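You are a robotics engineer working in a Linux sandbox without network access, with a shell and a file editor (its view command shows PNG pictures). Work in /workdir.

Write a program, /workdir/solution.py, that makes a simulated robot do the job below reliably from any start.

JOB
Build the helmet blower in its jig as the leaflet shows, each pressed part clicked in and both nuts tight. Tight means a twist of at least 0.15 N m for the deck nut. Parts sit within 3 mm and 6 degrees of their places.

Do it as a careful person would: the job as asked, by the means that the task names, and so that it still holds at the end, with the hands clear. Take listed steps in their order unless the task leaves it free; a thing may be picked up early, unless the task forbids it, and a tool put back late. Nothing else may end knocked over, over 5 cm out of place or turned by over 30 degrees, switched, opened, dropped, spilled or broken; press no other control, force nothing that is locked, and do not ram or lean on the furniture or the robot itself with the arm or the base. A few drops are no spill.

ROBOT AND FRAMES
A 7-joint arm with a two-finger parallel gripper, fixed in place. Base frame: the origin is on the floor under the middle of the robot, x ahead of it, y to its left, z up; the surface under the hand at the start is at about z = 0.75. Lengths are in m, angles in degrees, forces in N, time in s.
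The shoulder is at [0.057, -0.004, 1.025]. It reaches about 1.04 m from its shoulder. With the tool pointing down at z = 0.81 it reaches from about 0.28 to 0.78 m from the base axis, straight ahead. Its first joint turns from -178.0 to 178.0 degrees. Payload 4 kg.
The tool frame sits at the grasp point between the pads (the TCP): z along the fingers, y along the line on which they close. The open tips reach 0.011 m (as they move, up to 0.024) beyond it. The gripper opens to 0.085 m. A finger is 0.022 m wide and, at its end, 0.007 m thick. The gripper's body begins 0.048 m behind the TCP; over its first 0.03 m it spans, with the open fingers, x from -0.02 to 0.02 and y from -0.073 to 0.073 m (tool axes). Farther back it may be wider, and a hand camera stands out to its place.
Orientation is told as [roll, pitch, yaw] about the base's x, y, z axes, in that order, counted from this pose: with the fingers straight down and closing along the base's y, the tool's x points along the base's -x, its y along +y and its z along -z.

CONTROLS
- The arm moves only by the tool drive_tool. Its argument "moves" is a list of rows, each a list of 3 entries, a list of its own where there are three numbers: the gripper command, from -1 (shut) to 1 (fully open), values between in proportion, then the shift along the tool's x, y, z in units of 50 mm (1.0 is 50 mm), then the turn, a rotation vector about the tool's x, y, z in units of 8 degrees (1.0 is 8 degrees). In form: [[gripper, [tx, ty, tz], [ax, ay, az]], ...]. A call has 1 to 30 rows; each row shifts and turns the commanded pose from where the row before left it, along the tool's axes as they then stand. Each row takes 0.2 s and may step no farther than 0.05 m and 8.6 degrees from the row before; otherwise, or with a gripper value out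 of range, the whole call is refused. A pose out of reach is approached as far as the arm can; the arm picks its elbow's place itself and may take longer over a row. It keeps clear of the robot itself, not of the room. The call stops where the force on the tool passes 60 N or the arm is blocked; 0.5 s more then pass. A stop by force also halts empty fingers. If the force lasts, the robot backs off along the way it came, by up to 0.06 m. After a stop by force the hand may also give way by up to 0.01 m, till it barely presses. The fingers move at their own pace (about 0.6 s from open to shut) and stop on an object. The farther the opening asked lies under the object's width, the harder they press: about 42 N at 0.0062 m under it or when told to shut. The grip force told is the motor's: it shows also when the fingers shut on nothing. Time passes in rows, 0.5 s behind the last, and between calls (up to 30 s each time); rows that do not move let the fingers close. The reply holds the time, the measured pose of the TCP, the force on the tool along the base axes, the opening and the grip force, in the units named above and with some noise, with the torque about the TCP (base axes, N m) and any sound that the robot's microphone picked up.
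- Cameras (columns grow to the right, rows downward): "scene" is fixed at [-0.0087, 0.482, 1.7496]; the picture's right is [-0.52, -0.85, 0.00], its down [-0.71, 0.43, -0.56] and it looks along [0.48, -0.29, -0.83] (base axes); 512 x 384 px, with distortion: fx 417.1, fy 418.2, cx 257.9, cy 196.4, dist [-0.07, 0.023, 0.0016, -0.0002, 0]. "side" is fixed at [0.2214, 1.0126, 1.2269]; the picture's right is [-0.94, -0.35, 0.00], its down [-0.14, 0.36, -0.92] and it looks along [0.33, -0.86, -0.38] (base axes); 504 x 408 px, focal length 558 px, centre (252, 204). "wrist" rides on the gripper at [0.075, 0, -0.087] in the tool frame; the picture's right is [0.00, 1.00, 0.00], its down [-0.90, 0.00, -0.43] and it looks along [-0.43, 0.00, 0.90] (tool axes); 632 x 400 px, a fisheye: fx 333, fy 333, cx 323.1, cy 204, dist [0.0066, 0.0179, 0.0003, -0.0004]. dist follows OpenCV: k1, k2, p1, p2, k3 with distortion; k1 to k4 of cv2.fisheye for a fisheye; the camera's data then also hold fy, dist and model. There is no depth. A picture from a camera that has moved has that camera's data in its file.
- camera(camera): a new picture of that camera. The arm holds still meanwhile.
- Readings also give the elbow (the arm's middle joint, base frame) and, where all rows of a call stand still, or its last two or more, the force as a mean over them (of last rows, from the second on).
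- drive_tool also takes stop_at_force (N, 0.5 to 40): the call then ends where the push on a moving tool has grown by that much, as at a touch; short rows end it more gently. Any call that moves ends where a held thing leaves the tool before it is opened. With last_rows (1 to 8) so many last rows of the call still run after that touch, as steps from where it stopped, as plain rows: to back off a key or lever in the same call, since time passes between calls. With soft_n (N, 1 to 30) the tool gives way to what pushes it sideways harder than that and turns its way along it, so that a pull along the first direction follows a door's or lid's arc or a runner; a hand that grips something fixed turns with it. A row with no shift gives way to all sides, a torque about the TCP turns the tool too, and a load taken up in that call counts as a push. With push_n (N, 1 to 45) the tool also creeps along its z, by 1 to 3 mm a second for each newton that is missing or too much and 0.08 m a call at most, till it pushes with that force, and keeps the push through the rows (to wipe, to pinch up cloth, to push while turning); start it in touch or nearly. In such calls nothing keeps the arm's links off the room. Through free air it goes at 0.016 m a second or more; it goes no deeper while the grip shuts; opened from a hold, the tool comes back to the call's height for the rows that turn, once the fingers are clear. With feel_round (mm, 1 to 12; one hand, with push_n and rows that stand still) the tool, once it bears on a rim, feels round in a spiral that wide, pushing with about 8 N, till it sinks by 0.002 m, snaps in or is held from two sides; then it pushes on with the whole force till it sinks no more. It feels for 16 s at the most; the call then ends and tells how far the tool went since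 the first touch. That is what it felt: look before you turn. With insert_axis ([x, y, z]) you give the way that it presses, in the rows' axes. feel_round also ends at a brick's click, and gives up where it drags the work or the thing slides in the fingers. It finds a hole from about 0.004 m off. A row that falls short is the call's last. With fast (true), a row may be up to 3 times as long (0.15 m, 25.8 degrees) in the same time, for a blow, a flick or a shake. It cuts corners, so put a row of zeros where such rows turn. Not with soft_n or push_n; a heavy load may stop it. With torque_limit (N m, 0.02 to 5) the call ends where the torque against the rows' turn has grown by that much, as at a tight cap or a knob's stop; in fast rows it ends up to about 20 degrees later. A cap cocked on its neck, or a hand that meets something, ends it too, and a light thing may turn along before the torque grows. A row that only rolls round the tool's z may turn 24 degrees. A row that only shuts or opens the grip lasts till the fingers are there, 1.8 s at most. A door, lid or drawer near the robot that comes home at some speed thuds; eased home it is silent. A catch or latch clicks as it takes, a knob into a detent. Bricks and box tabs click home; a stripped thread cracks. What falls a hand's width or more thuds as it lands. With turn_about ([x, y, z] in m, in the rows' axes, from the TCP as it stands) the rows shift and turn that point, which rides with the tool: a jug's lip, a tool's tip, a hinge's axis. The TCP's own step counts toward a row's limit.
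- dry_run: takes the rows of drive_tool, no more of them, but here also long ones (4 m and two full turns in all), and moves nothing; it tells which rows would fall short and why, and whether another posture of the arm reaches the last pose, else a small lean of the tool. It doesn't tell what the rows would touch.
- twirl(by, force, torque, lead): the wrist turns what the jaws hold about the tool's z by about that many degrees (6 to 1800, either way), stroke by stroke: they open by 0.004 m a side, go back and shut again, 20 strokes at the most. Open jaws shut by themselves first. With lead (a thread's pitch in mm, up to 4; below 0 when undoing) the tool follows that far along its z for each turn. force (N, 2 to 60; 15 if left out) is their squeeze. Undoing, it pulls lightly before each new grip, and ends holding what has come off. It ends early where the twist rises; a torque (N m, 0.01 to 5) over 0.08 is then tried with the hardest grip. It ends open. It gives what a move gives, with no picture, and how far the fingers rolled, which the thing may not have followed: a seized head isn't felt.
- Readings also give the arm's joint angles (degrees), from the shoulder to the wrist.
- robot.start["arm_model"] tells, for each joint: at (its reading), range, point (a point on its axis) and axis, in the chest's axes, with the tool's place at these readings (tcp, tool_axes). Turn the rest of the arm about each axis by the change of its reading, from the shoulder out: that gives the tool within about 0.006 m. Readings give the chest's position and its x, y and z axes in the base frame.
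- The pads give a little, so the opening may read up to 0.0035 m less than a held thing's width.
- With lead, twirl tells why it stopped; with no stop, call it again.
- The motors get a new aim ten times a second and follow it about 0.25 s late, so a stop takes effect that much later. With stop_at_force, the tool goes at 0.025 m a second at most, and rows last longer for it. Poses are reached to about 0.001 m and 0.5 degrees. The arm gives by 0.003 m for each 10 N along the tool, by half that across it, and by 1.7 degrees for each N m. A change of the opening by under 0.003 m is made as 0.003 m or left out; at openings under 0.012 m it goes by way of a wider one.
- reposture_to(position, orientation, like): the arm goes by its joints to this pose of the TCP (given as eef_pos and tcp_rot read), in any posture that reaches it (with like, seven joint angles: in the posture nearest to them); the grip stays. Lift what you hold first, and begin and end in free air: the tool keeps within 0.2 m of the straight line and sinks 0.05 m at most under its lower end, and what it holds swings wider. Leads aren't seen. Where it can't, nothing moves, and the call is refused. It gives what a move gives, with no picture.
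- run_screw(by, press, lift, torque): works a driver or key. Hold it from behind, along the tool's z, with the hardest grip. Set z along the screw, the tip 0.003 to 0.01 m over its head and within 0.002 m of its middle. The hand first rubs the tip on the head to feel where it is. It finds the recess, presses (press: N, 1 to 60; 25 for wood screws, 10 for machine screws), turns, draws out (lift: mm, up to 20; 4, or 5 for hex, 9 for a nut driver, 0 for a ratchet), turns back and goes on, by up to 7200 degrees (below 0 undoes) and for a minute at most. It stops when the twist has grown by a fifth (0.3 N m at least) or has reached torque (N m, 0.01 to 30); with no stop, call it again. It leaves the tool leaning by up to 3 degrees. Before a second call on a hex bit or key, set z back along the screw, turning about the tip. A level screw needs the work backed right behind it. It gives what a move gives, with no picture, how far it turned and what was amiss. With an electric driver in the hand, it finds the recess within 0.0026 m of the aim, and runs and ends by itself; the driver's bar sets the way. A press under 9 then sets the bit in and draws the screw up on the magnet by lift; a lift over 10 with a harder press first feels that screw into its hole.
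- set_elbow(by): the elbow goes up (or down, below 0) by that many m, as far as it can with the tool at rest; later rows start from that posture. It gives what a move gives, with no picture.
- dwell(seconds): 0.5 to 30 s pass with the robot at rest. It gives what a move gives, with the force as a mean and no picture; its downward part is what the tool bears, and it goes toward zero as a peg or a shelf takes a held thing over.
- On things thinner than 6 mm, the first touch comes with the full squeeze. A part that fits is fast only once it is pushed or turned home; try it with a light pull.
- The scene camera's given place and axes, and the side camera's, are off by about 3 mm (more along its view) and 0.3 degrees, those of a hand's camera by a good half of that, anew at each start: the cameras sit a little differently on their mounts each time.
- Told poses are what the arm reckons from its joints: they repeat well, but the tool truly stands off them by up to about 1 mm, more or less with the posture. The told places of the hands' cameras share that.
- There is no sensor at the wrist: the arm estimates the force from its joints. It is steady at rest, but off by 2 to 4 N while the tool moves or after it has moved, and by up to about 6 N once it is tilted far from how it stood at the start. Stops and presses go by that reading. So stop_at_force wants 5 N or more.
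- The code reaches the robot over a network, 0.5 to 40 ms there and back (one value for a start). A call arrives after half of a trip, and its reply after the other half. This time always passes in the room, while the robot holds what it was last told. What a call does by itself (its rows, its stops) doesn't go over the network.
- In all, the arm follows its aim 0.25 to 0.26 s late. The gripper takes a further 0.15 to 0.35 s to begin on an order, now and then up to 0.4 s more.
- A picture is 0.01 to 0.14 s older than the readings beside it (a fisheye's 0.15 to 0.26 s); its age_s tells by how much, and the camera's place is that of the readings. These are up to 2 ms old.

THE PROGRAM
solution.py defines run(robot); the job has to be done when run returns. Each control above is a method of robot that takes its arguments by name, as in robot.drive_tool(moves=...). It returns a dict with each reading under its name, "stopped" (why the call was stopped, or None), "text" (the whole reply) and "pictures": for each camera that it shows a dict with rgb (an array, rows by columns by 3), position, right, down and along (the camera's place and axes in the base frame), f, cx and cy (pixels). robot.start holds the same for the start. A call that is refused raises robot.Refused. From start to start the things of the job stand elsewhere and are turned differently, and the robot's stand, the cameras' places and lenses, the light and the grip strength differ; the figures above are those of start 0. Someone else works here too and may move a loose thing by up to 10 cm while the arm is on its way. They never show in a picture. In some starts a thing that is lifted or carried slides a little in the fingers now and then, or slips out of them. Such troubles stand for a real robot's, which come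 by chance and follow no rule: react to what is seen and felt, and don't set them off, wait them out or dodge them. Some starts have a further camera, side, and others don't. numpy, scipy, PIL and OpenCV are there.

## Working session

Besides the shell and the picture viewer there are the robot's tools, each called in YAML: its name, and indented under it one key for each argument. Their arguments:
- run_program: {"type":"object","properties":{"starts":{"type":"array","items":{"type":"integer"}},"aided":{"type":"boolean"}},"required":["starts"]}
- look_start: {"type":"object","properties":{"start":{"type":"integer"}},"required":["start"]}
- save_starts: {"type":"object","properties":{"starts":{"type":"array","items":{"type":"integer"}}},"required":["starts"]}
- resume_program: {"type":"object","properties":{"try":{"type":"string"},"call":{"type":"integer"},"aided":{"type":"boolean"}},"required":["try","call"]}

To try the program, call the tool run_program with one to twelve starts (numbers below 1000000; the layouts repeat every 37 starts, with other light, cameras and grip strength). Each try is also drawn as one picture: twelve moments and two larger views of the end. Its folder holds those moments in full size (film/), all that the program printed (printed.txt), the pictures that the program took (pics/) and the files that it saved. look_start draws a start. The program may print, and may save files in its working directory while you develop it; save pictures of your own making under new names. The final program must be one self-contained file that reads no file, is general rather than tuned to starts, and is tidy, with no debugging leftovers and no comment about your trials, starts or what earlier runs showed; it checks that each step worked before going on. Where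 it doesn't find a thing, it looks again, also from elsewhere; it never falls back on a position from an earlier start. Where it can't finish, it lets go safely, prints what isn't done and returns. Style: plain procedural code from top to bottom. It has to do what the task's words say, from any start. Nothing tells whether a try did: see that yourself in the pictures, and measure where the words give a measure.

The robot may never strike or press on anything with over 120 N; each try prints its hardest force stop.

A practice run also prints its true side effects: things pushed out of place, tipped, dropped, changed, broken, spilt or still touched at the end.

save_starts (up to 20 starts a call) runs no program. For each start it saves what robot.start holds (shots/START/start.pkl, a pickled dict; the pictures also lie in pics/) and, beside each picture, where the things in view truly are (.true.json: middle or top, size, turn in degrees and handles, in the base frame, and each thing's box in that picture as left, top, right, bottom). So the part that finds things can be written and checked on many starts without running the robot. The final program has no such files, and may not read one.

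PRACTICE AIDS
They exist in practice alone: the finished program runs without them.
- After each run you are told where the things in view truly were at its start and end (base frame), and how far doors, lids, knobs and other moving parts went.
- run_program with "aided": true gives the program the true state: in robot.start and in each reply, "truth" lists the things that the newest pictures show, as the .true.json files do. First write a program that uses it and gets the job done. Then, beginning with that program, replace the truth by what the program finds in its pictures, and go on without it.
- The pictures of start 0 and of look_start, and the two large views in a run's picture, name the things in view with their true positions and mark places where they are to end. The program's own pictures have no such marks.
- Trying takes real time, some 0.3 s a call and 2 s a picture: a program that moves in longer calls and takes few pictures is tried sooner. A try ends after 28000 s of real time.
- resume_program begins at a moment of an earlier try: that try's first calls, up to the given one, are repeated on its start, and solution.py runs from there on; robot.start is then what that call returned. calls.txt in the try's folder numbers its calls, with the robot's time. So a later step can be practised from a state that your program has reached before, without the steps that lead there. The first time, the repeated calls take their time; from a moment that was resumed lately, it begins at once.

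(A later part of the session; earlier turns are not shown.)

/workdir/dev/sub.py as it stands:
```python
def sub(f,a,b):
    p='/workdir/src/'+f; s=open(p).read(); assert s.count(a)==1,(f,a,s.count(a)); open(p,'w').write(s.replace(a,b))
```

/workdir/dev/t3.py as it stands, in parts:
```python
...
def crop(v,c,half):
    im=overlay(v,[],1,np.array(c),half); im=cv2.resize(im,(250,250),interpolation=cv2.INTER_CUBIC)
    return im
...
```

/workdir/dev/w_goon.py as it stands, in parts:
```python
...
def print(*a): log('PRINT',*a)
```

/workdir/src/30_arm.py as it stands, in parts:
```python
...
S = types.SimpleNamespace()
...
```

View /workdir/tmp/a.png

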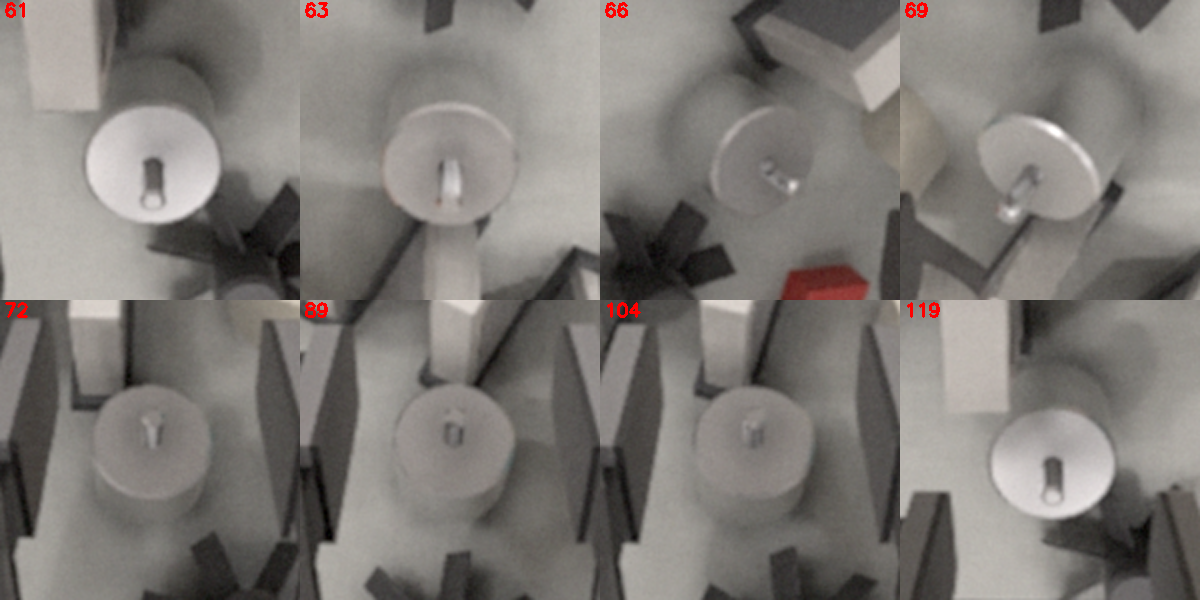

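```bash
cd /workdir && grep -n "refusal" -r src | head; grep -n "def take_posture" -A45 src/30_arm.py
```

```text
src/30_arm.py:176:    except S.robot.Refused as refusal:
src/30_arm.py:177:        log("refused", np.round(joints), refusal)  #D
166:def take_posture(joints):
167-    """Goes by the joints to these angles. Returns whether the robot would."""
168-    arm = S.robot.start["arm_model"]
169-    T = pose(S.robot.start["chest position"], np.transpose(S.robot.start["chest axes"]))
170-    for angle, point, axis in zip(np.radians(joints - arm["at"]), np.array(arm["point"]), np.array(arm["axis"])):
171-        T = T @ twist(np.r_[point, angle * axis]) @ shift(*-point)
172-    T = T @ pose(arm["tcp"], np.transpose(arm["tool_axes"])) @ inv(DOWN)
173-    angles = Rotation.from_matrix(T[:3, :3]).as_euler("xyz", degrees=True)
174-    try:
175-        take_reading(S.robot.reposture_to(position=T[:3, 3].tolist(), orientation=angles.tolist(), like=joints.tolist()))
176-    except S.robot.Refused as refusal:
177-        log("refused", np.round(joints), refusal)  #D
178-        return False
179-    S.aim = S.tool
180-    return True
181-
182-
183-def wrist_is_mirrored():
184-    """Whether the wrist has swung over into its other posture, in which it soon meets the ends of its joints."""
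185-    return abs(S.reply["joint angles"][4]) > 85 and S.reply["joint angles"][5] < -40
186-
187-
188-def at_a_joints_end():
189-    low, high = np.transpose(S.robot.start["arm_model"]["range"])
190-    joints = np.array(S.reply["joint angles"])
191-    return "out of reach" in S.reply["text"] or np.minimum(joints - low, high - joints).min() < 1
192-
193-
194-def raised(T, height):
195-    return shift(0, 0, height) @ T
196-
197-
198-def over(T):
199-    """How much higher than that pose the tool stands."""
200-    return S.tool[2, 3] - T[2, 3]
```

```bash
cd /workdir && python3 - <<'E'
exec(open('dev/sub.py').read())
sub('30_arm.py', '''    except S.robot.Refused as refusal:
        log("refused", np.round(joints), refusal)  #D
''', '''    except S.robot.Refused:
        log("refused", np.round(joints))  #D
''')
E
python3 dev/build.py final && python3 dev/unused.py; wc -l solution.py; python3 -m pyflakes solution.py 2>&1 | head; grep -n "#D\|log(\|truth\|open(" solution.py | head; cp solution.py solution_032.py; sed -n 1,60p solution.py
```

```text
2185 lines
unused top ['run']
attrs stored not loaded []
long lines []
['log']
2185 solution.py
python3.13: No module named pyflakes
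733:    grey = cv2.GaussianBlur(np.log(view["image"].mean(2) + 10), (0, 0), 0.7)
1557:def ways_into_the_open(part):
1577:               for gain, way, far in ways_into_the_open(part)
"""Builds the helmet blower in its jig.

The jig and the parts are found by fitting edge models to the wrist camera's pictures. In the leaflet's order each part is
measured from close by, stood up if it lies, set into its seat and pressed till it clicks or screwed down till it is tight.
A part that slips or is moved is looked for again.
"""
import functools
import itertools
import types

import cv2
import numpy as np
from scipy.spatial.transform import Rotation

MM = 0.001
UP = np.array([0.0, 0.0, 1.0])
BENCH_HEIGHT = 0.75


# ---------------------------------------------------------------- poses (4 x 4, base frame, m)

def pose(p=(0, 0, 0), R=None):
    T = np.eye(4)
    T[:3, 3] = p
    if R is not None:
        T[:3, :3] = R
    return T


def shift(x=0.0, y=0.0, z=0.0):
    return pose((x, y, z))


def turn(axis, degrees):
    """A turn about 'x', 'y' or 'z'."""
    T = np.eye(4)
    i, j = {"x": (1, 2), "y": (2, 0), "z": (0, 1)}[axis]
    T[i, i] = T[j, j] = np.cos(np.radians(degrees))
    T[j, i] = np.sin(np.radians(degrees))
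    T[i, j] = -T[j, i]
    return T


def twist(v):
    """The pose of a shift (m) and a rotation vector (radians)."""
    return pose(v[:3], Rotation.from_rotvec(v[3:]).as_matrix())


def untwist(T):
    return np.r_[T[:3, 3], Rotation.from_matrix(T[:3, :3]).as_rotvec()]


def inv(T):
    return pose(-T[:3, :3].T @ T[:3, 3], T[:3, :3].T)


def apply(T, points):
    return np.asarray(points) @ T[:3, :3].T + T[:3, 3]
```

```bash
cd /workdir && ls runs | sed 's/.*_//' | sort -n | uniq | tr '\n' ' '; echo; ls runs | tail -30
```

```text
start0 start1 start10 start105 start107 start108 start109 start11 start110 start111 start112 start113 start114 start115 start116 start117 start119 start120 start121 start122 start123 start124 start126 start130 start133 start137 start140 start141 start142 start143 start144 start145 start146 start148 start15 start150 start152 start155 start158 start159 start16 start163 start177 start184 start19 start192 start195 start196 start199 start200 start201 start202 start203 start205 start206 start214 start22 start222 start223 start224 start225 start226 start227 start228 start23 start230 start231 start234 start235 start241 start244 start245 start246 start247 start248 start249 start250 start252 start253 start254 start255 start256 start26 start266 start269 start270 start273 start274 start275 start276 start277 start279 start280 start288 start29 start294 start30 start32 start38 start39 start4 start40 start41 start42 start43 start44 start45 start46 start47 start49 start50 start51 start53 start54 start55 start57 start58 start60 start61 start62 start64 start65 start67 start68 start7 start70 start71 start72 start73 start74 start76 start77 start79 start80 start82 start83 start85 start86 start87 start88 start91 start92 start94 
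025_start241
025_start244
025_start248
025_start252
025_start253
025_start254
025_start255
025_start256
026_start266
026_start269
026_start270
026_start273
026_start274
026_start275
026_start276
026_start277
026_start279
026_start280
026_start288
026_start294
027_start269
027_start270
027_start274
027_start277
027_start288
027_start294
028_start269
029_start269
030_start269
031_start269
```

run_program:
  starts: [296,297,298,299,300,301,302,303,304,305,306,307]
  aided: false

```text
start 296: the program ran to its end; ended at 1188 s after 675 calls; force stops 0; side effects: none; picture: runs/032_start296/film.png
truly, at the start (base frame, m): air filter middle [0.562, -0.115, 0.78], turned -90.0 degrees; air filter middle [0.562, -0.16, 0.78], turned -90.0 degrees; blower deck middle [0.472, 0.228, 0.785], turned 167.0 degrees; heater ring middle [0.562, -0.22, 0.771], turned -90.0 degrees; fan motor middle [0.477, -0.12, 0.777], turned -90.0 degrees; fan middle [0.48, -0.196, 0.767], turned -90.0 degrees; thermal cutout middle [0.477, -0.265, 0.77], turned -90.0 degrees; timer middle [0.455, -0.336, 0.766], turned 125.0 degrees; deck nut middle [0.493, 0.353, 0.762], turned -171.0 degrees; deck nut middle [0.478, 0.472, 0.756], turned 35.0 degrees; air duct middle [0.562, -0.3, 0.801], turned -90.0 degrees; nozzle guard middle [0.438, -0.41, 0.772], turned -98.0 degrees; timer wheel middle [0.504, -0.397, 0.763], turned 102.0 degrees; liner prop middle [0.53, 0.355, 0.798], turned -90.0 degrees; liner prop middle [0.58, 0.355, 0.798], turned -90.0 degrees; liner prop middle [0.53, 0.41, 0.798], turned -90.0 degrees
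truly, at the end (base frame, m): air filter middle [0.522, -0.051, 0.784], turned -91.0 degrees; air filter middle [0.523, 0.091, 0.784], turned 89.0 degrees; blower deck middle [0.523, 0.02, 0.803], turned -91.0 degrees; heater ring middle [0.524, 0.02, 0.833], turned -60.0 degrees; fan motor middle [0.522, 0.02, 0.781], turned -46.0 degrees; fan middle [0.523, 0.019, 0.802], turned -60.0 degrees; thermal cutout middle [0.479, 0.05, 0.774], turned 89.0 degrees; timer middle [0.478, -0.01, 0.794], turned -91.0 degrees; deck nut middle [0.522, -0.032, 0.824], turned 97.0 degrees; deck nut middle [0.523, 0.072, 0.824], turned -13.0 degrees; air duct middle [0.523, 0.02, 0.863], turned -60.0 degrees; nozzle guard middle [0.523, 0.02, 0.918], turned -105.0 degrees; timer wheel middle [0.478, -0.01, 0.826], turned 147.0 degrees; liner prop middle [0.569, -0.05, 0.861], turned -121.0 degrees; liner prop middle [0.475, -0.049, 0.861], turned -120.0 degrees; liner prop middle [0.57, 0.09, 0.861], turned -120.0 degrees
Trying again: the fingers met something on the way down to the timer
The blower is built.

start 297: the program ran to its end; ended at 1283 s after 704 calls; force stops 0; side effects: none; picture: runs/032_start297/film.png
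truly, at the start (base frame, m): air filter middle [0.387, -0.479, 0.78], turned -135.0 degrees; air filter middle [0.355, -0.511, 0.78], turned -135.0 degrees; blower deck middle [0.535, -0.172, 0.785], turned 42.0 degrees; heater ring middle [0.313, -0.553, 0.771], turned -135.0 degrees; fan motor middle [0.475, -0.495, 0.765], turned -106.0 degrees; fan middle [0.288, -0.467, 0.767], turned 48.0 degrees; thermal cutout middle [0.221, -0.525, 0.77], turned -135.0 degrees; timer middle [0.122, -0.654, 0.765], turned 89.0 degrees; deck nut middle [0.703, 0.025, 0.759], turned -121.0 degrees; deck nut middle [0.808, -0.089, 0.762], turned 142.0 degrees; air duct middle [0.256, -0.61, 0.801], turned -135.0 degrees; nozzle guard middle [0.194, -0.699, 0.774], turned 20.0 degrees; timer wheel middle [0.158, -0.578, 0.763], turned -147.0 degrees; liner prop middle [0.697, -0.124, 0.798], turned -135.0 degrees; liner prop middle [0.732, -0.159, 0.798], turned -135.0 degrees; liner prop middle [0.735, -0.085, 0.798], turned -135.0 degrees
truly, at the end (base frame, m): air filter middle [0.403, -0.406, 0.784], turned -135.0 degrees; air filter middle [0.504, -0.306, 0.784], turned 45.0 degrees; blower deck middle [0.453, -0.355, 0.803], turned -135.0 degrees; heater ring middle [0.453, -0.355, 0.833], turned -90.0 degrees; fan motor middle [0.454, -0.356, 0.781], turned 34.0 degrees; fan middle [0.454, -0.355, 0.802], turned 64.0 degrees; thermal cutout middle [0.444, -0.303, 0.774], turned -135.0 degrees; timer middle [0.401, -0.346, 0.795], turned 45.0 degrees; deck nut middle [0.417, -0.392, 0.824], turned -178.0 degrees; deck nut middle [0.49, -0.319, 0.824], turned 107.0 degrees; air duct middle [0.453, -0.355, 0.863], turned -105.0 degrees; nozzle guard middle [0.453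, -0.355, 0.918], turned 61.0 degrees; timer wheel middle [0.401, -0.346, 0.826], turned -117.0 degrees; liner prop middle [0.437, -0.438, 0.861], turned -166.0 degrees; liner prop middle [0.371, -0.371, 0.861], turned -165.0 degrees; liner prop middle [0.536, -0.339, 0.861], turned -165.0 degrees
The blower is built.

start 298: the program ran to its end; ended at 1336 s after 749 calls; force stops 0; side effects: none; picture: runs/032_start298/film.png
truly, at the start (base frame, m): air filter middle [0.351, -0.585, 0.78], turned -135.0 degrees; air filter middle [0.32, -0.617, 0.78], turned -135.0 degrees; blower deck middle [0.535, -0.276, 0.785], turned -12.0 degrees; heater ring middle [0.277, -0.659, 0.771], turned -135.0 degrees; fan motor middle [0.288, -0.528, 0.777], turned -135.0 degrees; fan middle [0.217, -0.601, 0.767], turned 106.0 degrees; thermal cutout middle [0.478, -0.537, 0.76], turned 18.0 degrees; timer middle [0.105, -0.644, 0.766], turned -115.0 degrees; deck nut middle [0.636, -0.143, 0.762], turned -78.0 degrees; deck nut middle [0.76, -0.161, 0.756], turned 46.0 degrees; air duct middle [0.221, -0.716, 0.801], turned -135.0 degrees; nozzle guard middle [0.14, -0.813, 0.773], turned 40.0 degrees; timer wheel middle [0.086, -0.745, 0.763], turned -7.0 degrees; liner prop middle [0.661, -0.23, 0.798], turned -135.0 degrees; liner prop middle [0.697, -0.265, 0.798], turned -135.0 degrees; liner prop middle [0.7, -0.191, 0.798], turned -135.0 degrees
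truly, at the end (base frame, m): air filter middle [0.368, -0.512, 0.784], turned -135.0 degrees; air filter middle [0.469, -0.412, 0.784], turned -135.0 degrees; blower deck middle [0.418, -0.461, 0.803], turned -135.0 degrees; heater ring middle [0.418, -0.461, 0.833], turned -90.0 degrees; fan motor middle [0.419, -0.462, 0.781], turned -150.0 degrees; fan middle [0.418, -0.461, 0.802], turned 130.0 degrees; thermal cutout middle [0.409, -0.409, 0.774], turned 45.0 degrees; timer middle [0.366, -0.452, 0.794], turned -135.0 degrees; deck nut middle [0.382, -0.498, 0.824], turned -169.0 degrees; deck nut middle [0.455, -0.425, 0.824], turned -122.0 degrees; air duct middle [0.418, -0.461, 0.863], turned -89.0 degrees; nozzle guard middle [0.418, -0.461, 0.918], turned 91.0 degrees; timer wheel middle [0.366, -0.452, 0.826], turned 22.0 degrees; liner prop middle [0.402, -0.543, 0.861], turned 179.0 degrees; liner prop middle [0.336, -0.477, 0.861], turned -165.0 degrees; liner prop middle [0.501, -0.444, 0.861], turned -166.0 degrees
Trying again: the timer does not go in
The blower is built.

start 299: the program ran to its end; ended at 1360 s after 757 calls; force stops 0; side effects: none; picture: runs/032_start299/film.png
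truly, at the start (base frame, m): air filter middle [0.387, -0.479, 0.78], turned -135.0 degrees; air filter middle [0.355, -0.51, 0.78], turned -135.0 degrees; blower deck middle [0.541, -0.153, 0.785], turned -116.0 degrees; heater ring middle [0.313, -0.553, 0.771], turned -135.0 degrees; fan motor middle [0.323, -0.422, 0.777], turned -135.0 degrees; fan middle [0.272, -0.478, 0.767], turned -135.0 degrees; thermal cutout middle [0.198, -0.529, 0.763], turned 47.0 degrees; timer middle [0.166, -0.512, 0.763], turned 106.0 degrees; deck nut middle [0.768, -0.039, 0.76], turned 149.0 degrees; deck nut middle [0.812, -0.074, 0.756], turned -141.0 degrees; air duct middle [0.256, -0.609, 0.801], turned -135.0 degrees; nozzle guard middle [0.176, -0.706, 0.773], turned -33.0 degrees; timer wheel middle [0.108, -0.625, 0.763], turned -166.0 degrees; liner prop middle [0.697, -0.124, 0.798], turned -135.0 degrees; liner prop middle [0.732, -0.159, 0.798], turned -135.0 degrees; liner prop middle [0.735, -0.085, 0.798], turned -135.0 degrees
truly, at the end (base frame, m): air filter middle [0.403, -0.406, 0.784], turned -135.0 degrees; air filter middle [0.504, -0.306, 0.784], turned 45.0 degrees; blower deck middle [0.454, -0.354, 0.803], turned -135.0 degrees; heater ring middle [0.455, -0.354, 0.833], turned -90.0 degrees; fan motor middle [0.454, -0.355, 0.781], turned -90.0 degrees; fan middle [0.454, -0.356, 0.802], turned -121.0 degrees; thermal cutout middle [0.444, -0.303, 0.774], turned 45.0 degrees; timer middle [0.402, -0.345, 0.794], turned 45.0 degrees; deck nut middle [0.417, -0.392, 0.824], turned 2.0 degrees; deck nut middle [0.491, -0.319, 0.824], turned 151.0 degrees; air duct middle [0.454, -0.354, 0.863], turned -105.0 degrees; nozzle guard middle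 [0.454, -0.354, 0.918], turned 60.0 degrees; timer wheel middle [0.402, -0.345, 0.826], turned -151.0 degrees; liner prop middle [0.438, -0.437, 0.861], turned -165.0 degrees; liner prop middle [0.371, -0.37, 0.861], turned -165.0 degrees; liner prop middle [0.537, -0.338, 0.861], turned -165.0 degrees
Trying again: the arm did not get where it was sent
Trying again: the arm did not get where it was sent
The blower is built.

start 300: the program ran to its end; ended at 1182 s after 662 calls; force stops 0; side effects: none; picture: runs/032_start300/film.png
truly, at the start (base frame, m): air filter middle [0.53, -0.193, 0.78], turned 91.0 degrees; air filter middle [0.562, -0.26, 0.78], turned -90.0 degrees; blower deck middle [0.444, 0.139, 0.785], turned -16.0 degrees; heater ring middle [0.562, -0.32, 0.771], turned -90.0 degrees; fan motor middle [0.669, -0.125, 0.765], turned 164.0 degrees; fan middle [0.48, -0.296, 0.767], turned -90.0 degrees; thermal cutout middle [0.501, -0.351, 0.763], turned -43.0 degrees; timer middle [0.429, -0.406, 0.763], turned 178.0 degrees; deck nut middle [0.477, 0.313, 0.762], turned -147.0 degrees; deck nut middle [0.573, 0.353, 0.762], turned -162.0 degrees; air duct middle [0.562, -0.4, 0.801], turned -90.0 degrees; nozzle guard middle [0.533, -0.494, 0.774], turned -94.0 degrees; timer wheel middle [0.603, -0.502, 0.763], turned -5.0 degrees; liner prop middle [0.53, 0.255, 0.798], turned -90.0 degrees; liner prop middle [0.58, 0.255, 0.798], turned -90.0 degrees; liner prop middle [0.53, 0.31, 0.798], turned -90.0 degrees
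truly, at the end (base frame, m): air filter middle [0.522, -0.151, 0.784], turned 90.0 degrees; air filter middle [0.523, -0.009, 0.784], turned -90.0 degrees; blower deck middle [0.522, -0.079, 0.803], turned -91.0 degrees; heater ring middle [0.522, -0.079, 0.833], turned -60.0 degrees; fan motor middle [0.522, -0.08, 0.781], turned -62.0 degrees; fan middle [0.522, -0.081, 0.802], turned -74.0 degrees; thermal cutout middle [0.478, -0.05, 0.774], turned 90.0 degrees; timer middle [0.478, -0.11, 0.794], turned -91.0 degrees; deck nut middle [0.522, -0.132, 0.824], turned 127.0 degrees; deck nut middle [0.523, -0.028, 0.824], turned 82.0 degrees; air duct middle [0.522, -0.079, 0.863], turned -60.0 degrees; nozzle guard middle [0.522, -0.079, 0.918], turned -59.0 degrees; timer wheel middle [0.478, -0.11, 0.826], turned 33.0 degrees; liner prop middle [0.568, -0.15, 0.861], turned -136.0 degrees; liner prop middle [0.474, -0.149, 0.861], turned -136.0 degrees; liner prop middle [0.57, -0.01, 0.861], turned -121.0 degrees
The blower is built.

start 301: the program ran to its end; ended at 1409 s after 778 calls; force stops 0; side effects: none; picture: runs/032_start301/film.png
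truly, at the start (base frame, m): air filter middle [0.281, -0.585, 0.78], turned -135.0 degrees; air filter middle [0.249, -0.617, 0.78], turned -135.0 degrees; blower deck middle [0.459, -0.279, 0.785], turned -26.0 degrees; heater ring middle [0.207, -0.659, 0.771], turned -135.0 degrees; fan motor middle [0.217, -0.528, 0.777], turned -135.0 degrees; fan middle [0.166, -0.584, 0.767], turned -135.0 degrees; thermal cutout middle [0.112, -0.605, 0.763], turned 18.0 degrees; timer middle [0.019, -0.68, 0.766], turned 122.0 degrees; deck nut middle [0.564, -0.194, 0.762], turned 170.0 degrees; deck nut middle [0.712, -0.19, 0.759], turned 62.0 degrees; air duct middle [0.15, -0.716, 0.801], turned -135.0 degrees; nozzle guard middle [0.054, -0.774, 0.774], turned 58.0 degrees; timer wheel middle [0.04, -0.636, 0.757], turned 40.0 degrees; liner prop middle [0.59, -0.23, 0.798], turned -135.0 degrees; liner prop middle [0.626, -0.265, 0.798], turned -135.0 degrees; liner prop middle [0.629, -0.191, 0.798], turned -135.0 degrees
truly, at the end (base frame, m): air filter middle [0.297, -0.512, 0.784], turned -135.0 degrees; air filter middle [0.398, -0.412, 0.784], turned -135.0 degrees; blower deck middle [0.348, -0.46, 0.803], turned -135.0 degrees; heater ring middle [0.347, -0.461, 0.833], turned -105.0 degrees; fan motor middle [0.348, -0.462, 0.781], turned -135.0 degrees; fan middle [0.348, -0.462, 0.802], turned -117.0 degrees; thermal cutout middle [0.338, -0.409, 0.774], turned -135.0 degrees; timer middle [0.296, -0.452, 0.794], turned -136.0 degrees; deck nut middle [0.385, -0.425, 0.824], turned -80.0 degrees; air duct middle [0.348, -0.46, 0.863], turned -105.0 degrees; nozzle guard middle [0.348, -0.46, 0.918], turned 91.0 degrees; timer wheel middle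 [0.296, -0.452, 0.826], turned 39.0 degrees; liner prop middle [0.331, -0.543, 0.861], turned -167.0 degrees; liner prop middle [0.265, -0.476, 0.861], turned -165.0 degrees; liner prop middle [0.431, -0.445, 0.861], turned -166.0 degrees; liner prop middle [0.365, -0.378, 0.861], turned -166.0 degrees
Trying again: the cutout is taken to be upside down, as there was no click
The blower is built.

start 302: the program ran to its end; ended at 1580 s after 867 calls; force stops 0; side effects: none; picture: runs/032_start302/film.png
truly, at the start (base frame, m): air filter middle [0.678, -0.245, 0.78], turned -95.0 degrees; air filter middle [0.662, -0.31, 0.78], turned -90.0 degrees; blower deck middle [0.564, 0.105, 0.785], turned 173.0 degrees; heater ring middle [0.645, -0.383, 0.771], turned 164.0 degrees; fan motor middle [0.58, -0.287, 0.771], turned -81.0 degrees; fan middle [0.58, -0.346, 0.767], turned -90.0 degrees; thermal cutout middle [0.566, -0.44, 0.763], turned 128.0 degrees; timer middle [0.538, -0.479, 0.766], turned 125.0 degrees; deck nut middle [0.549, -0.011, 0.762], turned 125.0 degrees; deck nut middle [0.672, 0.304, 0.762], turned 130.0 degrees; air duct middle [0.662, -0.45, 0.801], turned -90.0 degrees; nozzle guard middle [0.653, -0.559, 0.774], turned 127.0 degrees; timer wheel middle [0.531, -0.568, 0.76], turned 22.0 degrees; liner prop middle [0.63, 0.205, 0.798], turned -90.0 degrees; liner prop middle [0.68, 0.205, 0.798], turned -90.0 degrees; liner prop middle [0.63, 0.26, 0.798], turned -90.0 degrees
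truly, at the end (base frame, m): air filter middle [0.622, -0.201, 0.784], turned -90.0 degrees; air filter middle [0.623, -0.059, 0.784], turned -90.0 degrees; blower deck middle [0.622, -0.129, 0.803], turned -90.0 degrees; heater ring middle [0.622, -0.129, 0.833], turned -170.0 degrees; fan motor middle [0.623, -0.13, 0.781], turned 180.0 degrees; fan middle [0.623, -0.131, 0.802], turned -73.0 degrees; thermal cutout middle [0.579, -0.1, 0.774], turned -91.0 degrees; timer middle [0.579, -0.16, 0.794], turned 90.0 degrees; deck nut middle [0.622, -0.182, 0.824], turned 86.0 degrees; deck nut middle [0.623, -0.078, 0.824], turned 12.0 degrees; air duct middle [0.622, -0.129, 0.863], turned -75.0 degrees; nozzle guard middle [0.622, -0.129, 0.918], turned 150.0 degrees; timer wheel middle [0.578, -0.16, 0.826], turned 24.0 degrees; liner prop middle [0.668, -0.199, 0.861], turned -117.0 degrees; liner prop middle [0.574, -0.199, 0.861], turned -120.0 degrees; liner prop middle [0.669, -0.059, 0.861], turned -119.0 degrees
Trying again: the timer does not go in
Trying again: the cutout is taken to be upside down, as there was no click
Trying again: the heater ring does not go in
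The blower is built.

start 303: the program ran to its end; ended at 1577 s after 861 calls; force stops 0; side effects: none; picture: runs/032_start303/film.png
truly, at the start (base frame, m): air filter middle [0.387, -0.479, 0.78], turned -135.0 degrees; air filter middle [0.355, -0.51, 0.78], turned -135.0 degrees; blower deck middle [0.605, -0.204, 0.785], turned -135.0 degrees; heater ring middle [0.306, -0.541, 0.771], turned 75.0 degrees; fan motor middle [0.301, -0.411, 0.771], turned -53.0 degrees; fan middle [0.272, -0.478, 0.767], turned -135.0 degrees; thermal cutout middle [0.352, -0.431, 0.763], turned -110.0 degrees; timer middle [0.089, -0.62, 0.765], turned 108.0 degrees; deck nut middle [0.697, 0.02, 0.756], turned -31.0 degrees; deck nut middle [0.383, -0.163, 0.756], turned 176.0 degrees; air duct middle [0.204, -0.549, 0.784], turned -11.0 degrees; nozzle guard middle [0.208, -0.697, 0.774], turned 135.0 degrees; timer wheel middle [0.148, -0.646, 0.763], turned 3.0 degrees; liner prop middle [0.697, -0.124, 0.798], turned -135.0 degrees; liner prop middle [0.732, -0.159, 0.798], turned -135.0 degrees; liner prop middle [0.735, -0.085, 0.798], turned -135.0 degrees
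truly, at the end (base frame, m): air filter middle [0.404, -0.406, 0.784], turned -135.0 degrees; air filter middle [0.505, -0.305, 0.784], turned 45.0 degrees; blower deck middle [0.455, -0.354, 0.803], turned -135.0 degrees; heater ring middle [0.454, -0.354, 0.833], turned 90.0 degrees; fan motor middle [0.455, -0.355, 0.781], turned -151.0 degrees; fan middle [0.454, -0.356, 0.802], turned -120.0 degrees; thermal cutout middle [0.445, -0.303, 0.774], turned 45.0 degrees; timer middle [0.402, -0.345, 0.795], turned -135.0 degrees; deck nut middle [0.491, -0.319, 0.824], turned 10.0 degrees; deck nut middle [0.418, -0.392, 0.824], turned 100.0 degrees; air duct middle [0.455, -0.354, 0.863], turned 19.0 degrees; nozzle guard middle [0.455, -0.354, 0.918], turned 134.0 degrees; timer wheel middle [0.402, -0.345, 0.826], turned 49.0 degrees; liner prop middle [0.438, -0.437, 0.861], turned -166.0 degrees; liner prop middle [0.372, -0.37, 0.861], turned -165.0 degrees; liner prop middle [0.537, -0.338, 0.861], turned -166.0 degrees
Trying again: the cutout is taken to be upside down, as there was no click
The blower is built.

start 304: the program ran to its end; ended at 1221 s after 664 calls; force stops 0; side effects: none; picture: runs/032_start304/film.png
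truly, at the start (base frame, m): air filter middle [0.422, -0.514, 0.78], turned -135.0 degrees; air filter middle [0.39, -0.546, 0.78], turned -135.0 degrees; blower deck middle [0.64, -0.24, 0.785], turned -135.0 degrees; heater ring middle [0.348, -0.588, 0.771], turned -135.0 degrees; fan motor middle [0.359, -0.457, 0.777], turned -135.0 degrees; fan middle [0.307, -0.513, 0.767], turned -135.0 degrees; thermal cutout middle [0.256, -0.56, 0.77], turned -135.0 degrees; timer middle [0.179, -0.417, 0.76], turned 6.0 degrees; deck nut middle [0.691, -0.118, 0.762], turned -135.0 degrees; deck nut middle [0.622, -0.124, 0.756], turned 43.0 degrees; air duct middle [0.291, -0.645, 0.801], turned -135.0 degrees; nozzle guard middle [0.231, -0.705, 0.774], turned -135.0 degrees; timer wheel middle [0.182, -0.668, 0.763], turned -32.0 degrees; liner prop middle [0.732, -0.159, 0.798], turned -135.0 degrees; liner prop middle [0.767, -0.194, 0.798], turned -135.0 degrees; liner prop middle [0.771, -0.12, 0.798], turned -135.0 degrees
truly, at the end (base frame, m): air filter middle [0.439, -0.441, 0.784], turned -135.0 degrees; air filter middle [0.54, -0.341, 0.784], turned 45.0 degrees; blower deck middle [0.489, -0.39, 0.803], turned -136.0 degrees; heater ring middle [0.489, -0.39, 0.833], turned -90.0 degrees; fan motor middle [0.489, -0.391, 0.781], turned -90.0 degrees; fan middle [0.489, -0.391, 0.802], turned -122.0 degrees; thermal cutout middle [0.48, -0.338, 0.774], turned -135.0 degrees; timer middle [0.437, -0.38, 0.794], turned 44.0 degrees; deck nut middle [0.526, -0.354, 0.824], turned -149.0 degrees; deck nut middle [0.452, -0.427, 0.824], turned -30.0 degrees; air duct middle [0.489, -0.39, 0.863], turned -104.0 degrees; nozzle guard middle [0.489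, -0.39, 0.918], turned -105.0 degrees; timer wheel middle [0.437, -0.38, 0.826], turned -3.0 degrees; liner prop middle [0.472, -0.472, 0.861], turned -166.0 degrees; liner prop middle [0.407, -0.405, 0.861], turned -166.0 degrees; liner prop middle [0.572, -0.375, 0.861], turned -151.0 degrees
The blower is built.

start 305: the program ran to its end; ended at 1237 s after 668 calls; force stops 0; side effects: none; picture: runs/032_start305/film.png
truly, at the start (base frame, m): air filter middle [0.316, -0.549, 0.78], turned -135.0 degrees; air filter middle [0.284, -0.581, 0.78], turned -135.0 degrees; blower deck middle [0.534, -0.275, 0.785], turned -135.0 degrees; heater ring middle [0.25, -0.637, 0.771], turned 126.0 degrees; fan motor middle [0.252, -0.493, 0.777], turned -135.0 degrees; fan middle [0.201, -0.548, 0.767], turned -135.0 degrees; thermal cutout middle [0.15, -0.595, 0.77], turned -135.0 degrees; timer middle [0.126, -0.57, 0.767], turned -1.0 degrees; deck nut middle [0.426, -0.162, 0.756], turned 99.0 degrees; deck nut middle [0.641, -0.081, 0.762], turned 63.0 degrees; air duct middle [0.185, -0.68, 0.801], turned -135.0 degrees; nozzle guard middle [0.096, -0.734, 0.774], turned -35.0 degrees; timer wheel middle [0.069, -0.641, 0.763], turned 130.0 degrees; liner prop middle [0.626, -0.194, 0.798], turned -135.0 degrees; liner prop middle [0.661, -0.23, 0.798], turned -135.0 degrees; liner prop middle [0.665, -0.156, 0.798], turned -135.0 degrees
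truly, at the end (base frame, m): air filter middle [0.333, -0.477, 0.784], turned -135.0 degrees; air filter middle [0.433, -0.376, 0.784], turned -135.0 degrees; blower deck middle [0.383, -0.425, 0.803], turned -135.0 degrees; heater ring middle [0.383, -0.425, 0.833], turned 166.0 degrees; fan motor middle [0.383, -0.427, 0.781], turned -135.0 degrees; fan middle [0.383, -0.427, 0.802], turned -119.0 degrees; thermal cutout middle [0.373, -0.374, 0.774], turned -135.0 degrees; timer middle [0.331, -0.417, 0.794], turned 45.0 degrees; deck nut middle [0.347, -0.463, 0.824], turned 16.0 degrees; deck nut middle [0.42, -0.39, 0.824], turned -46.0 degrees; air duct middle [0.383, -0.425, 0.863], turned -120.0 degrees; nozzle guard middle [0.383, -0.425, 0.918], turned 0.0 degrees; timer wheel middle [0.331, -0.417, 0.826], turned 160.0 degrees; liner prop middle [0.367, -0.508, 0.861], turned -180.0 degrees; liner prop middle [0.301, -0.442, 0.861], turned 179.0 degrees; liner prop middle [0.466, -0.409, 0.861], turned -166.0 degrees
The blower is built.

start 306: the program ran to its end; ended at 1970 s after 1039 calls; force stops 0; side effects: none; picture: runs/032_start306/film.png
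truly, at the start (base frame, m): air filter middle [0.423, -0.623, 0.756], turned -27.0 degrees; air filter middle [0.284, -0.652, 0.78], turned -135.0 degrees; blower deck middle [0.534, -0.346, 0.785], turned -135.0 degrees; heater ring middle [0.274, -0.699, 0.771], turned 50.0 degrees; fan motor middle [0.252, -0.564, 0.777], turned -135.0 degrees; fan middle [0.201, -0.619, 0.767], turned -135.0 degrees; thermal cutout middle [0.162, -0.706, 0.763], turned -31.0 degrees; timer middle [0.03, -0.719, 0.766], turned -150.0 degrees; deck nut middle [0.47, -0.277, 0.756], turned -164.0 degrees; deck nut middle [0.6, -0.211, 0.762], turned 104.0 degrees; air duct middle [0.221, -0.733, 0.784], turned 40.0 degrees; nozzle guard middle [0.136, -0.769, 0.774], turned -50.0 degrees; timer wheel middle [0.115, -0.698, 0.763], turned -54.0 degrees; liner prop middle [0.626, -0.265, 0.798], turned -135.0 degrees; liner prop middle [0.661, -0.301, 0.798], turned -135.0 degrees; liner prop middle [0.665, -0.226, 0.798], turned -135.0 degrees
truly, at the end (base frame, m): air filter middle [0.434, -0.447, 0.784], turned -135.0 degrees; air filter middle [0.333, -0.547, 0.784], turned -135.0 degrees; blower deck middle [0.384, -0.496, 0.803], turned -134.0 degrees; heater ring middle [0.384, -0.497, 0.833], turned 85.0 degrees; fan motor middle [0.384, -0.497, 0.781], turned -135.0 degrees; fan middle [0.384, -0.497, 0.802], turned -119.0 degrees; thermal cutout middle [0.374, -0.445, 0.774], turned 45.0 degrees; timer middle [0.332, -0.487, 0.795], turned 44.0 degrees; deck nut middle [0.347, -0.534, 0.824], turned 132.0 degrees; deck nut middle [0.421, -0.46, 0.824], turned 11.0 degrees; air duct middle [0.384, -0.496, 0.863], turned -106.0 degrees; nozzle guard middle [0.384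, -0.496, 0.918], turned -48.0 degrees; timer wheel middle [0.332, -0.487, 0.826], turned -20.0 degrees; liner prop middle [0.369, -0.579, 0.861], turned -162.0 degrees; liner prop middle [0.302, -0.514, 0.861], turned -164.0 degrees; liner prop middle [0.467, -0.479, 0.861], turned -165.0 degrees
Trying again: the arm did not get where it was sent
Trying again: the cutout is taken to be upside down, as there was no click
Trying again: the arm did not get where it was sent
Trying again: the heater ring does not go in
The blower is built.

start 307: the program ran to its end; ended at 1310 s after 714 calls; force stops 0; side effects: none; picture: runs/032_start307/film.png
truly, at the start (base frame, m): air filter middle [0.544, -0.197, 0.78], turned 88.0 degrees; air filter middle [0.562, -0.26, 0.78], turned -90.0 degrees; blower deck middle [0.522, 0.133, 0.785], turned -90.0 degrees; heater ring middle [0.562, -0.32, 0.771], turned -90.0 degrees; fan motor middle [0.481, -0.209, 0.771], turned 7.0 degrees; fan middle [0.48, -0.296, 0.767], turned -90.0 degrees; thermal cutout middle [0.477, -0.365, 0.77], turned -90.0 degrees; timer middle [0.461, -0.463, 0.766], turned 25.0 degrees; deck nut middle [0.427, 0.255, 0.756], turned 179.0 degrees; deck nut middle [0.471, 0.357, 0.762], turned 14.0 degrees; air duct middle [0.534, -0.389, 0.784], turned 173.0 degrees; nozzle guard middle [0.521, -0.478, 0.774], turned -179.0 degrees; timer wheel middle [0.462, -0.515, 0.763], turned -123.0 degrees; liner prop middle [0.53, 0.255, 0.798], turned -90.0 degrees; liner prop middle [0.58, 0.255, 0.798], turned -90.0 degrees; liner prop middle [0.53, 0.31, 0.798], turned -90.0 degrees
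truly, at the end (base frame, m): air filter middle [0.522, -0.152, 0.784], turned 90.0 degrees; air filter middle [0.523, -0.009, 0.784], turned -90.0 degrees; blower deck middle [0.522, -0.08, 0.803], turned -90.0 degrees; heater ring middle [0.522, -0.081, 0.833], turned -60.0 degrees; fan motor middle [0.523, -0.08, 0.781], turned 179.0 degrees; fan middle [0.523, -0.081, 0.802], turned -74.0 degrees; thermal cutout middle [0.479, -0.05, 0.774], turned -91.0 degrees; timer middle [0.478, -0.11, 0.794], turned 90.0 degrees; deck nut middle [0.522, -0.132, 0.824], turned 124.0 degrees; deck nut middle [0.523, -0.028, 0.824], turned -80.0 degrees; air duct middle [0.522, -0.08, 0.863], turned 52.0 degrees; nozzle guard middle [0.522, -0.08, 0.918], turned -180.0 degrees; timer wheel middle [0.478, -0.11, 0.826], turned -67.0 degrees; liner prop middle [0.568, -0.15, 0.861], turned -136.0 degrees; liner prop middle [0.474, -0.15, 0.861], turned -136.0 degrees; liner prop middle [0.569, -0.01, 0.861], turned -120.0 degrees
The blower is built.
```

```bash
cd /workdir; cmp solution.py solution_032.py && echo same; ls runs/032_start296 runs/032_start296/film; sed -n 1,12p runs/032_start296/calls.txt; grep -i "twirl" runs/032_start296/calls.txt | cut -c1-400
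```

```text
same
runs/032_start296:
calls.txt
film
film.png
pics
printed.txt
solution.py

runs/032_start296/film:
00_0s.png
01_39s.png
02_88s.png
03_142s.png
04_204s.png
05_286s.png
06_403s.png
07_552s.png
08_720s.png
09_892s.png
10_1051s.png
11_1188s.png
1 2.1 s drive_tool
2 9.4 s reposture_to
3 11.8 s drive_tool
4 11.8 s camera
5 13.5 s drive_tool
6 13.6 s camera
7 15.3 s drive_tool
8 15.3 s camera
9 17.1 s drive_tool
10 17.1 s camera
11 18.9 s drive_tool
12 18.9 s camera
```

View /workdir/runs/032_start306/film.png

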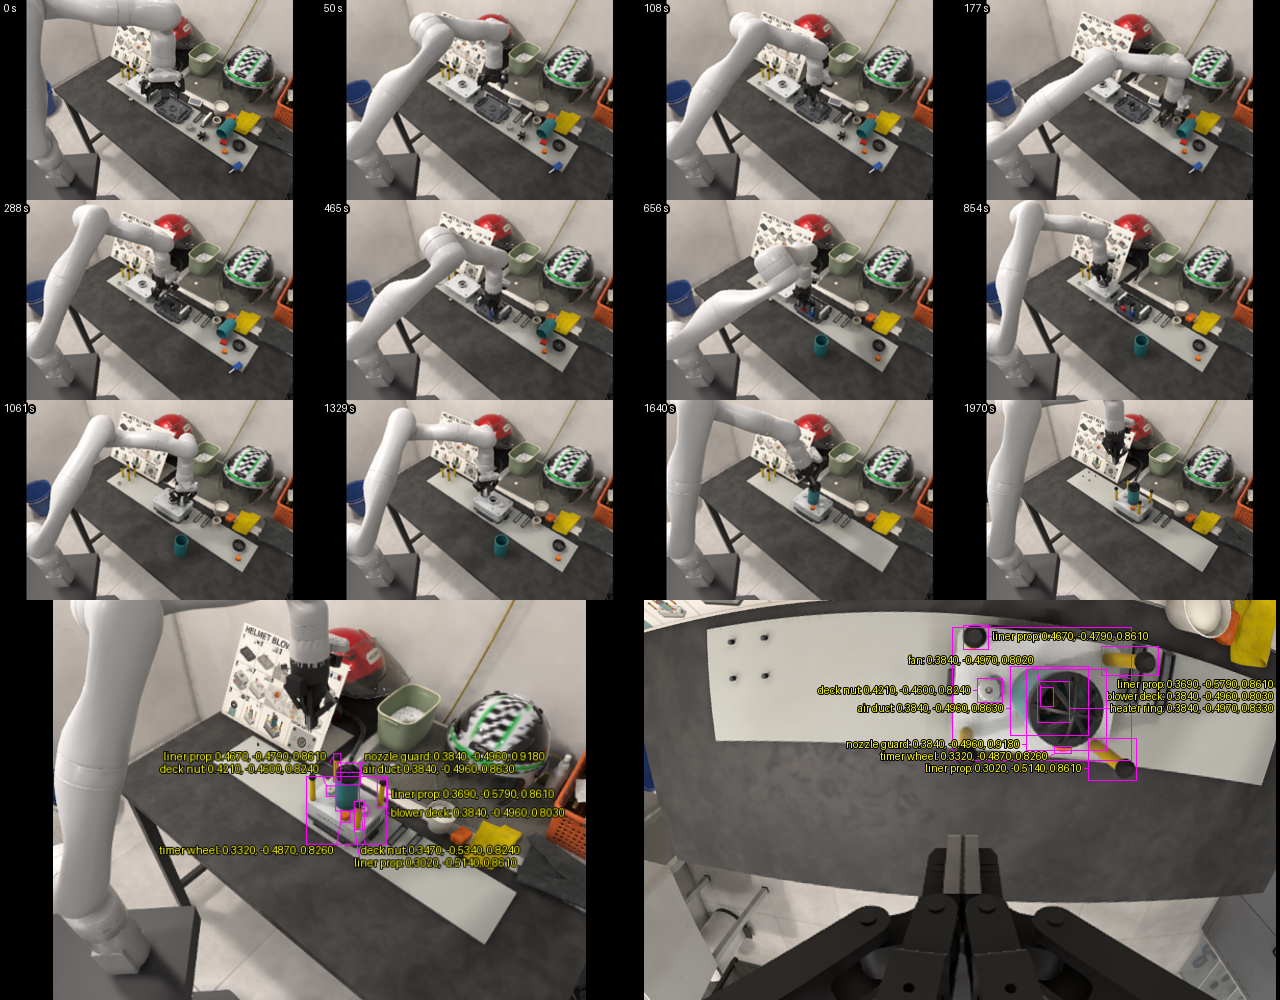

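```bash
cd /workdir && python3 - <<'E'
from PIL import Image, ImageDraw
import glob
tiles=[]
for s in range(296,308):
    im=Image.open(f'runs/032_start{s}/film.png').convert('RGB')
    w,h=im.size
    t=im.crop((644,600,1276,860)).resize((474,195))
    ImageDraw.Draw(t).text((4,4),str(s),fill=(255,0,0))
    tiles.append(t)
M=Image.new('RGB',(474*3,195*4))
for i,t in enumerate(tiles): M.paste(t,((i%3)*474,(i//3)*195))
M.save('dev/ends032_wrist.png')
tiles=[]
for s in range(296,308):
    f=sorted(glob.glob(f'runs/032_start{s}/film/11_*.png'))[0]
    im=Image.open(f).convert('RGB')
    print(s, im.size)
    w,h=im.size
    t=im.crop((int(w*.3),int(h*.15),int(w*.8),int(h*.75))).resize((384,346),Image.LANCZOS)
    ImageDraw.Draw(t).text((4,4),str(s),fill=(255,0,0))
    tiles.append(t)
M=Image.new('RGB',(384*4,346*3))
for i,t in enumerate(tiles): M.paste(t,((i%4)*384,(i//4)*346))
M.save('dev/ends032_scene.png')
E
grep -n "def .*nut" solution.py; for s in $(seq 296 307); do echo $s $(cat runs/032_start$s/printed.txt | tr '\n' '|'); done
```

```text
296 (640, 400)
297 (640, 400)
298 (640, 400)
299 (640, 400)
300 (640, 400)
301 (640, 400)
302 (640, 400)
303 (640, 400)
304 (640, 400)
305 (640, 400)
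306 (640, 400)
307 (640, 400)
1984:def grip_nut(part, wrist, squeeze):
296 Trying again: the fingers met something on the way down to the timer|The blower is built.|
297 The blower is built.|
298 Trying again: the timer does not go in|The blower is built.|
299 Trying again: the arm did not get where it was sent|Trying again: the arm did not get where it was sent|The blower is built.|
300 The blower is built.|
301 Trying again: the cutout is taken to be upside down, as there was no click|The blower is built.|
302 Trying again: the timer does not go in|Trying again: the cutout is taken to be upside down, as there was no click|Trying again: the heater ring does not go in|The blower is built.|
303 Trying again: the cutout is taken to be upside down, as there was no click|The blower is built.|
304 The blower is built.|
305 The blower is built.|
306 Trying again: the arm did not get where it was sent|Trying again: the cutout is taken to be upside down, as there was no click|Trying again: the arm did not get where it was sent|Trying again: the heater ring does not go in|The blower is built.|
307 The blower is built.|
```

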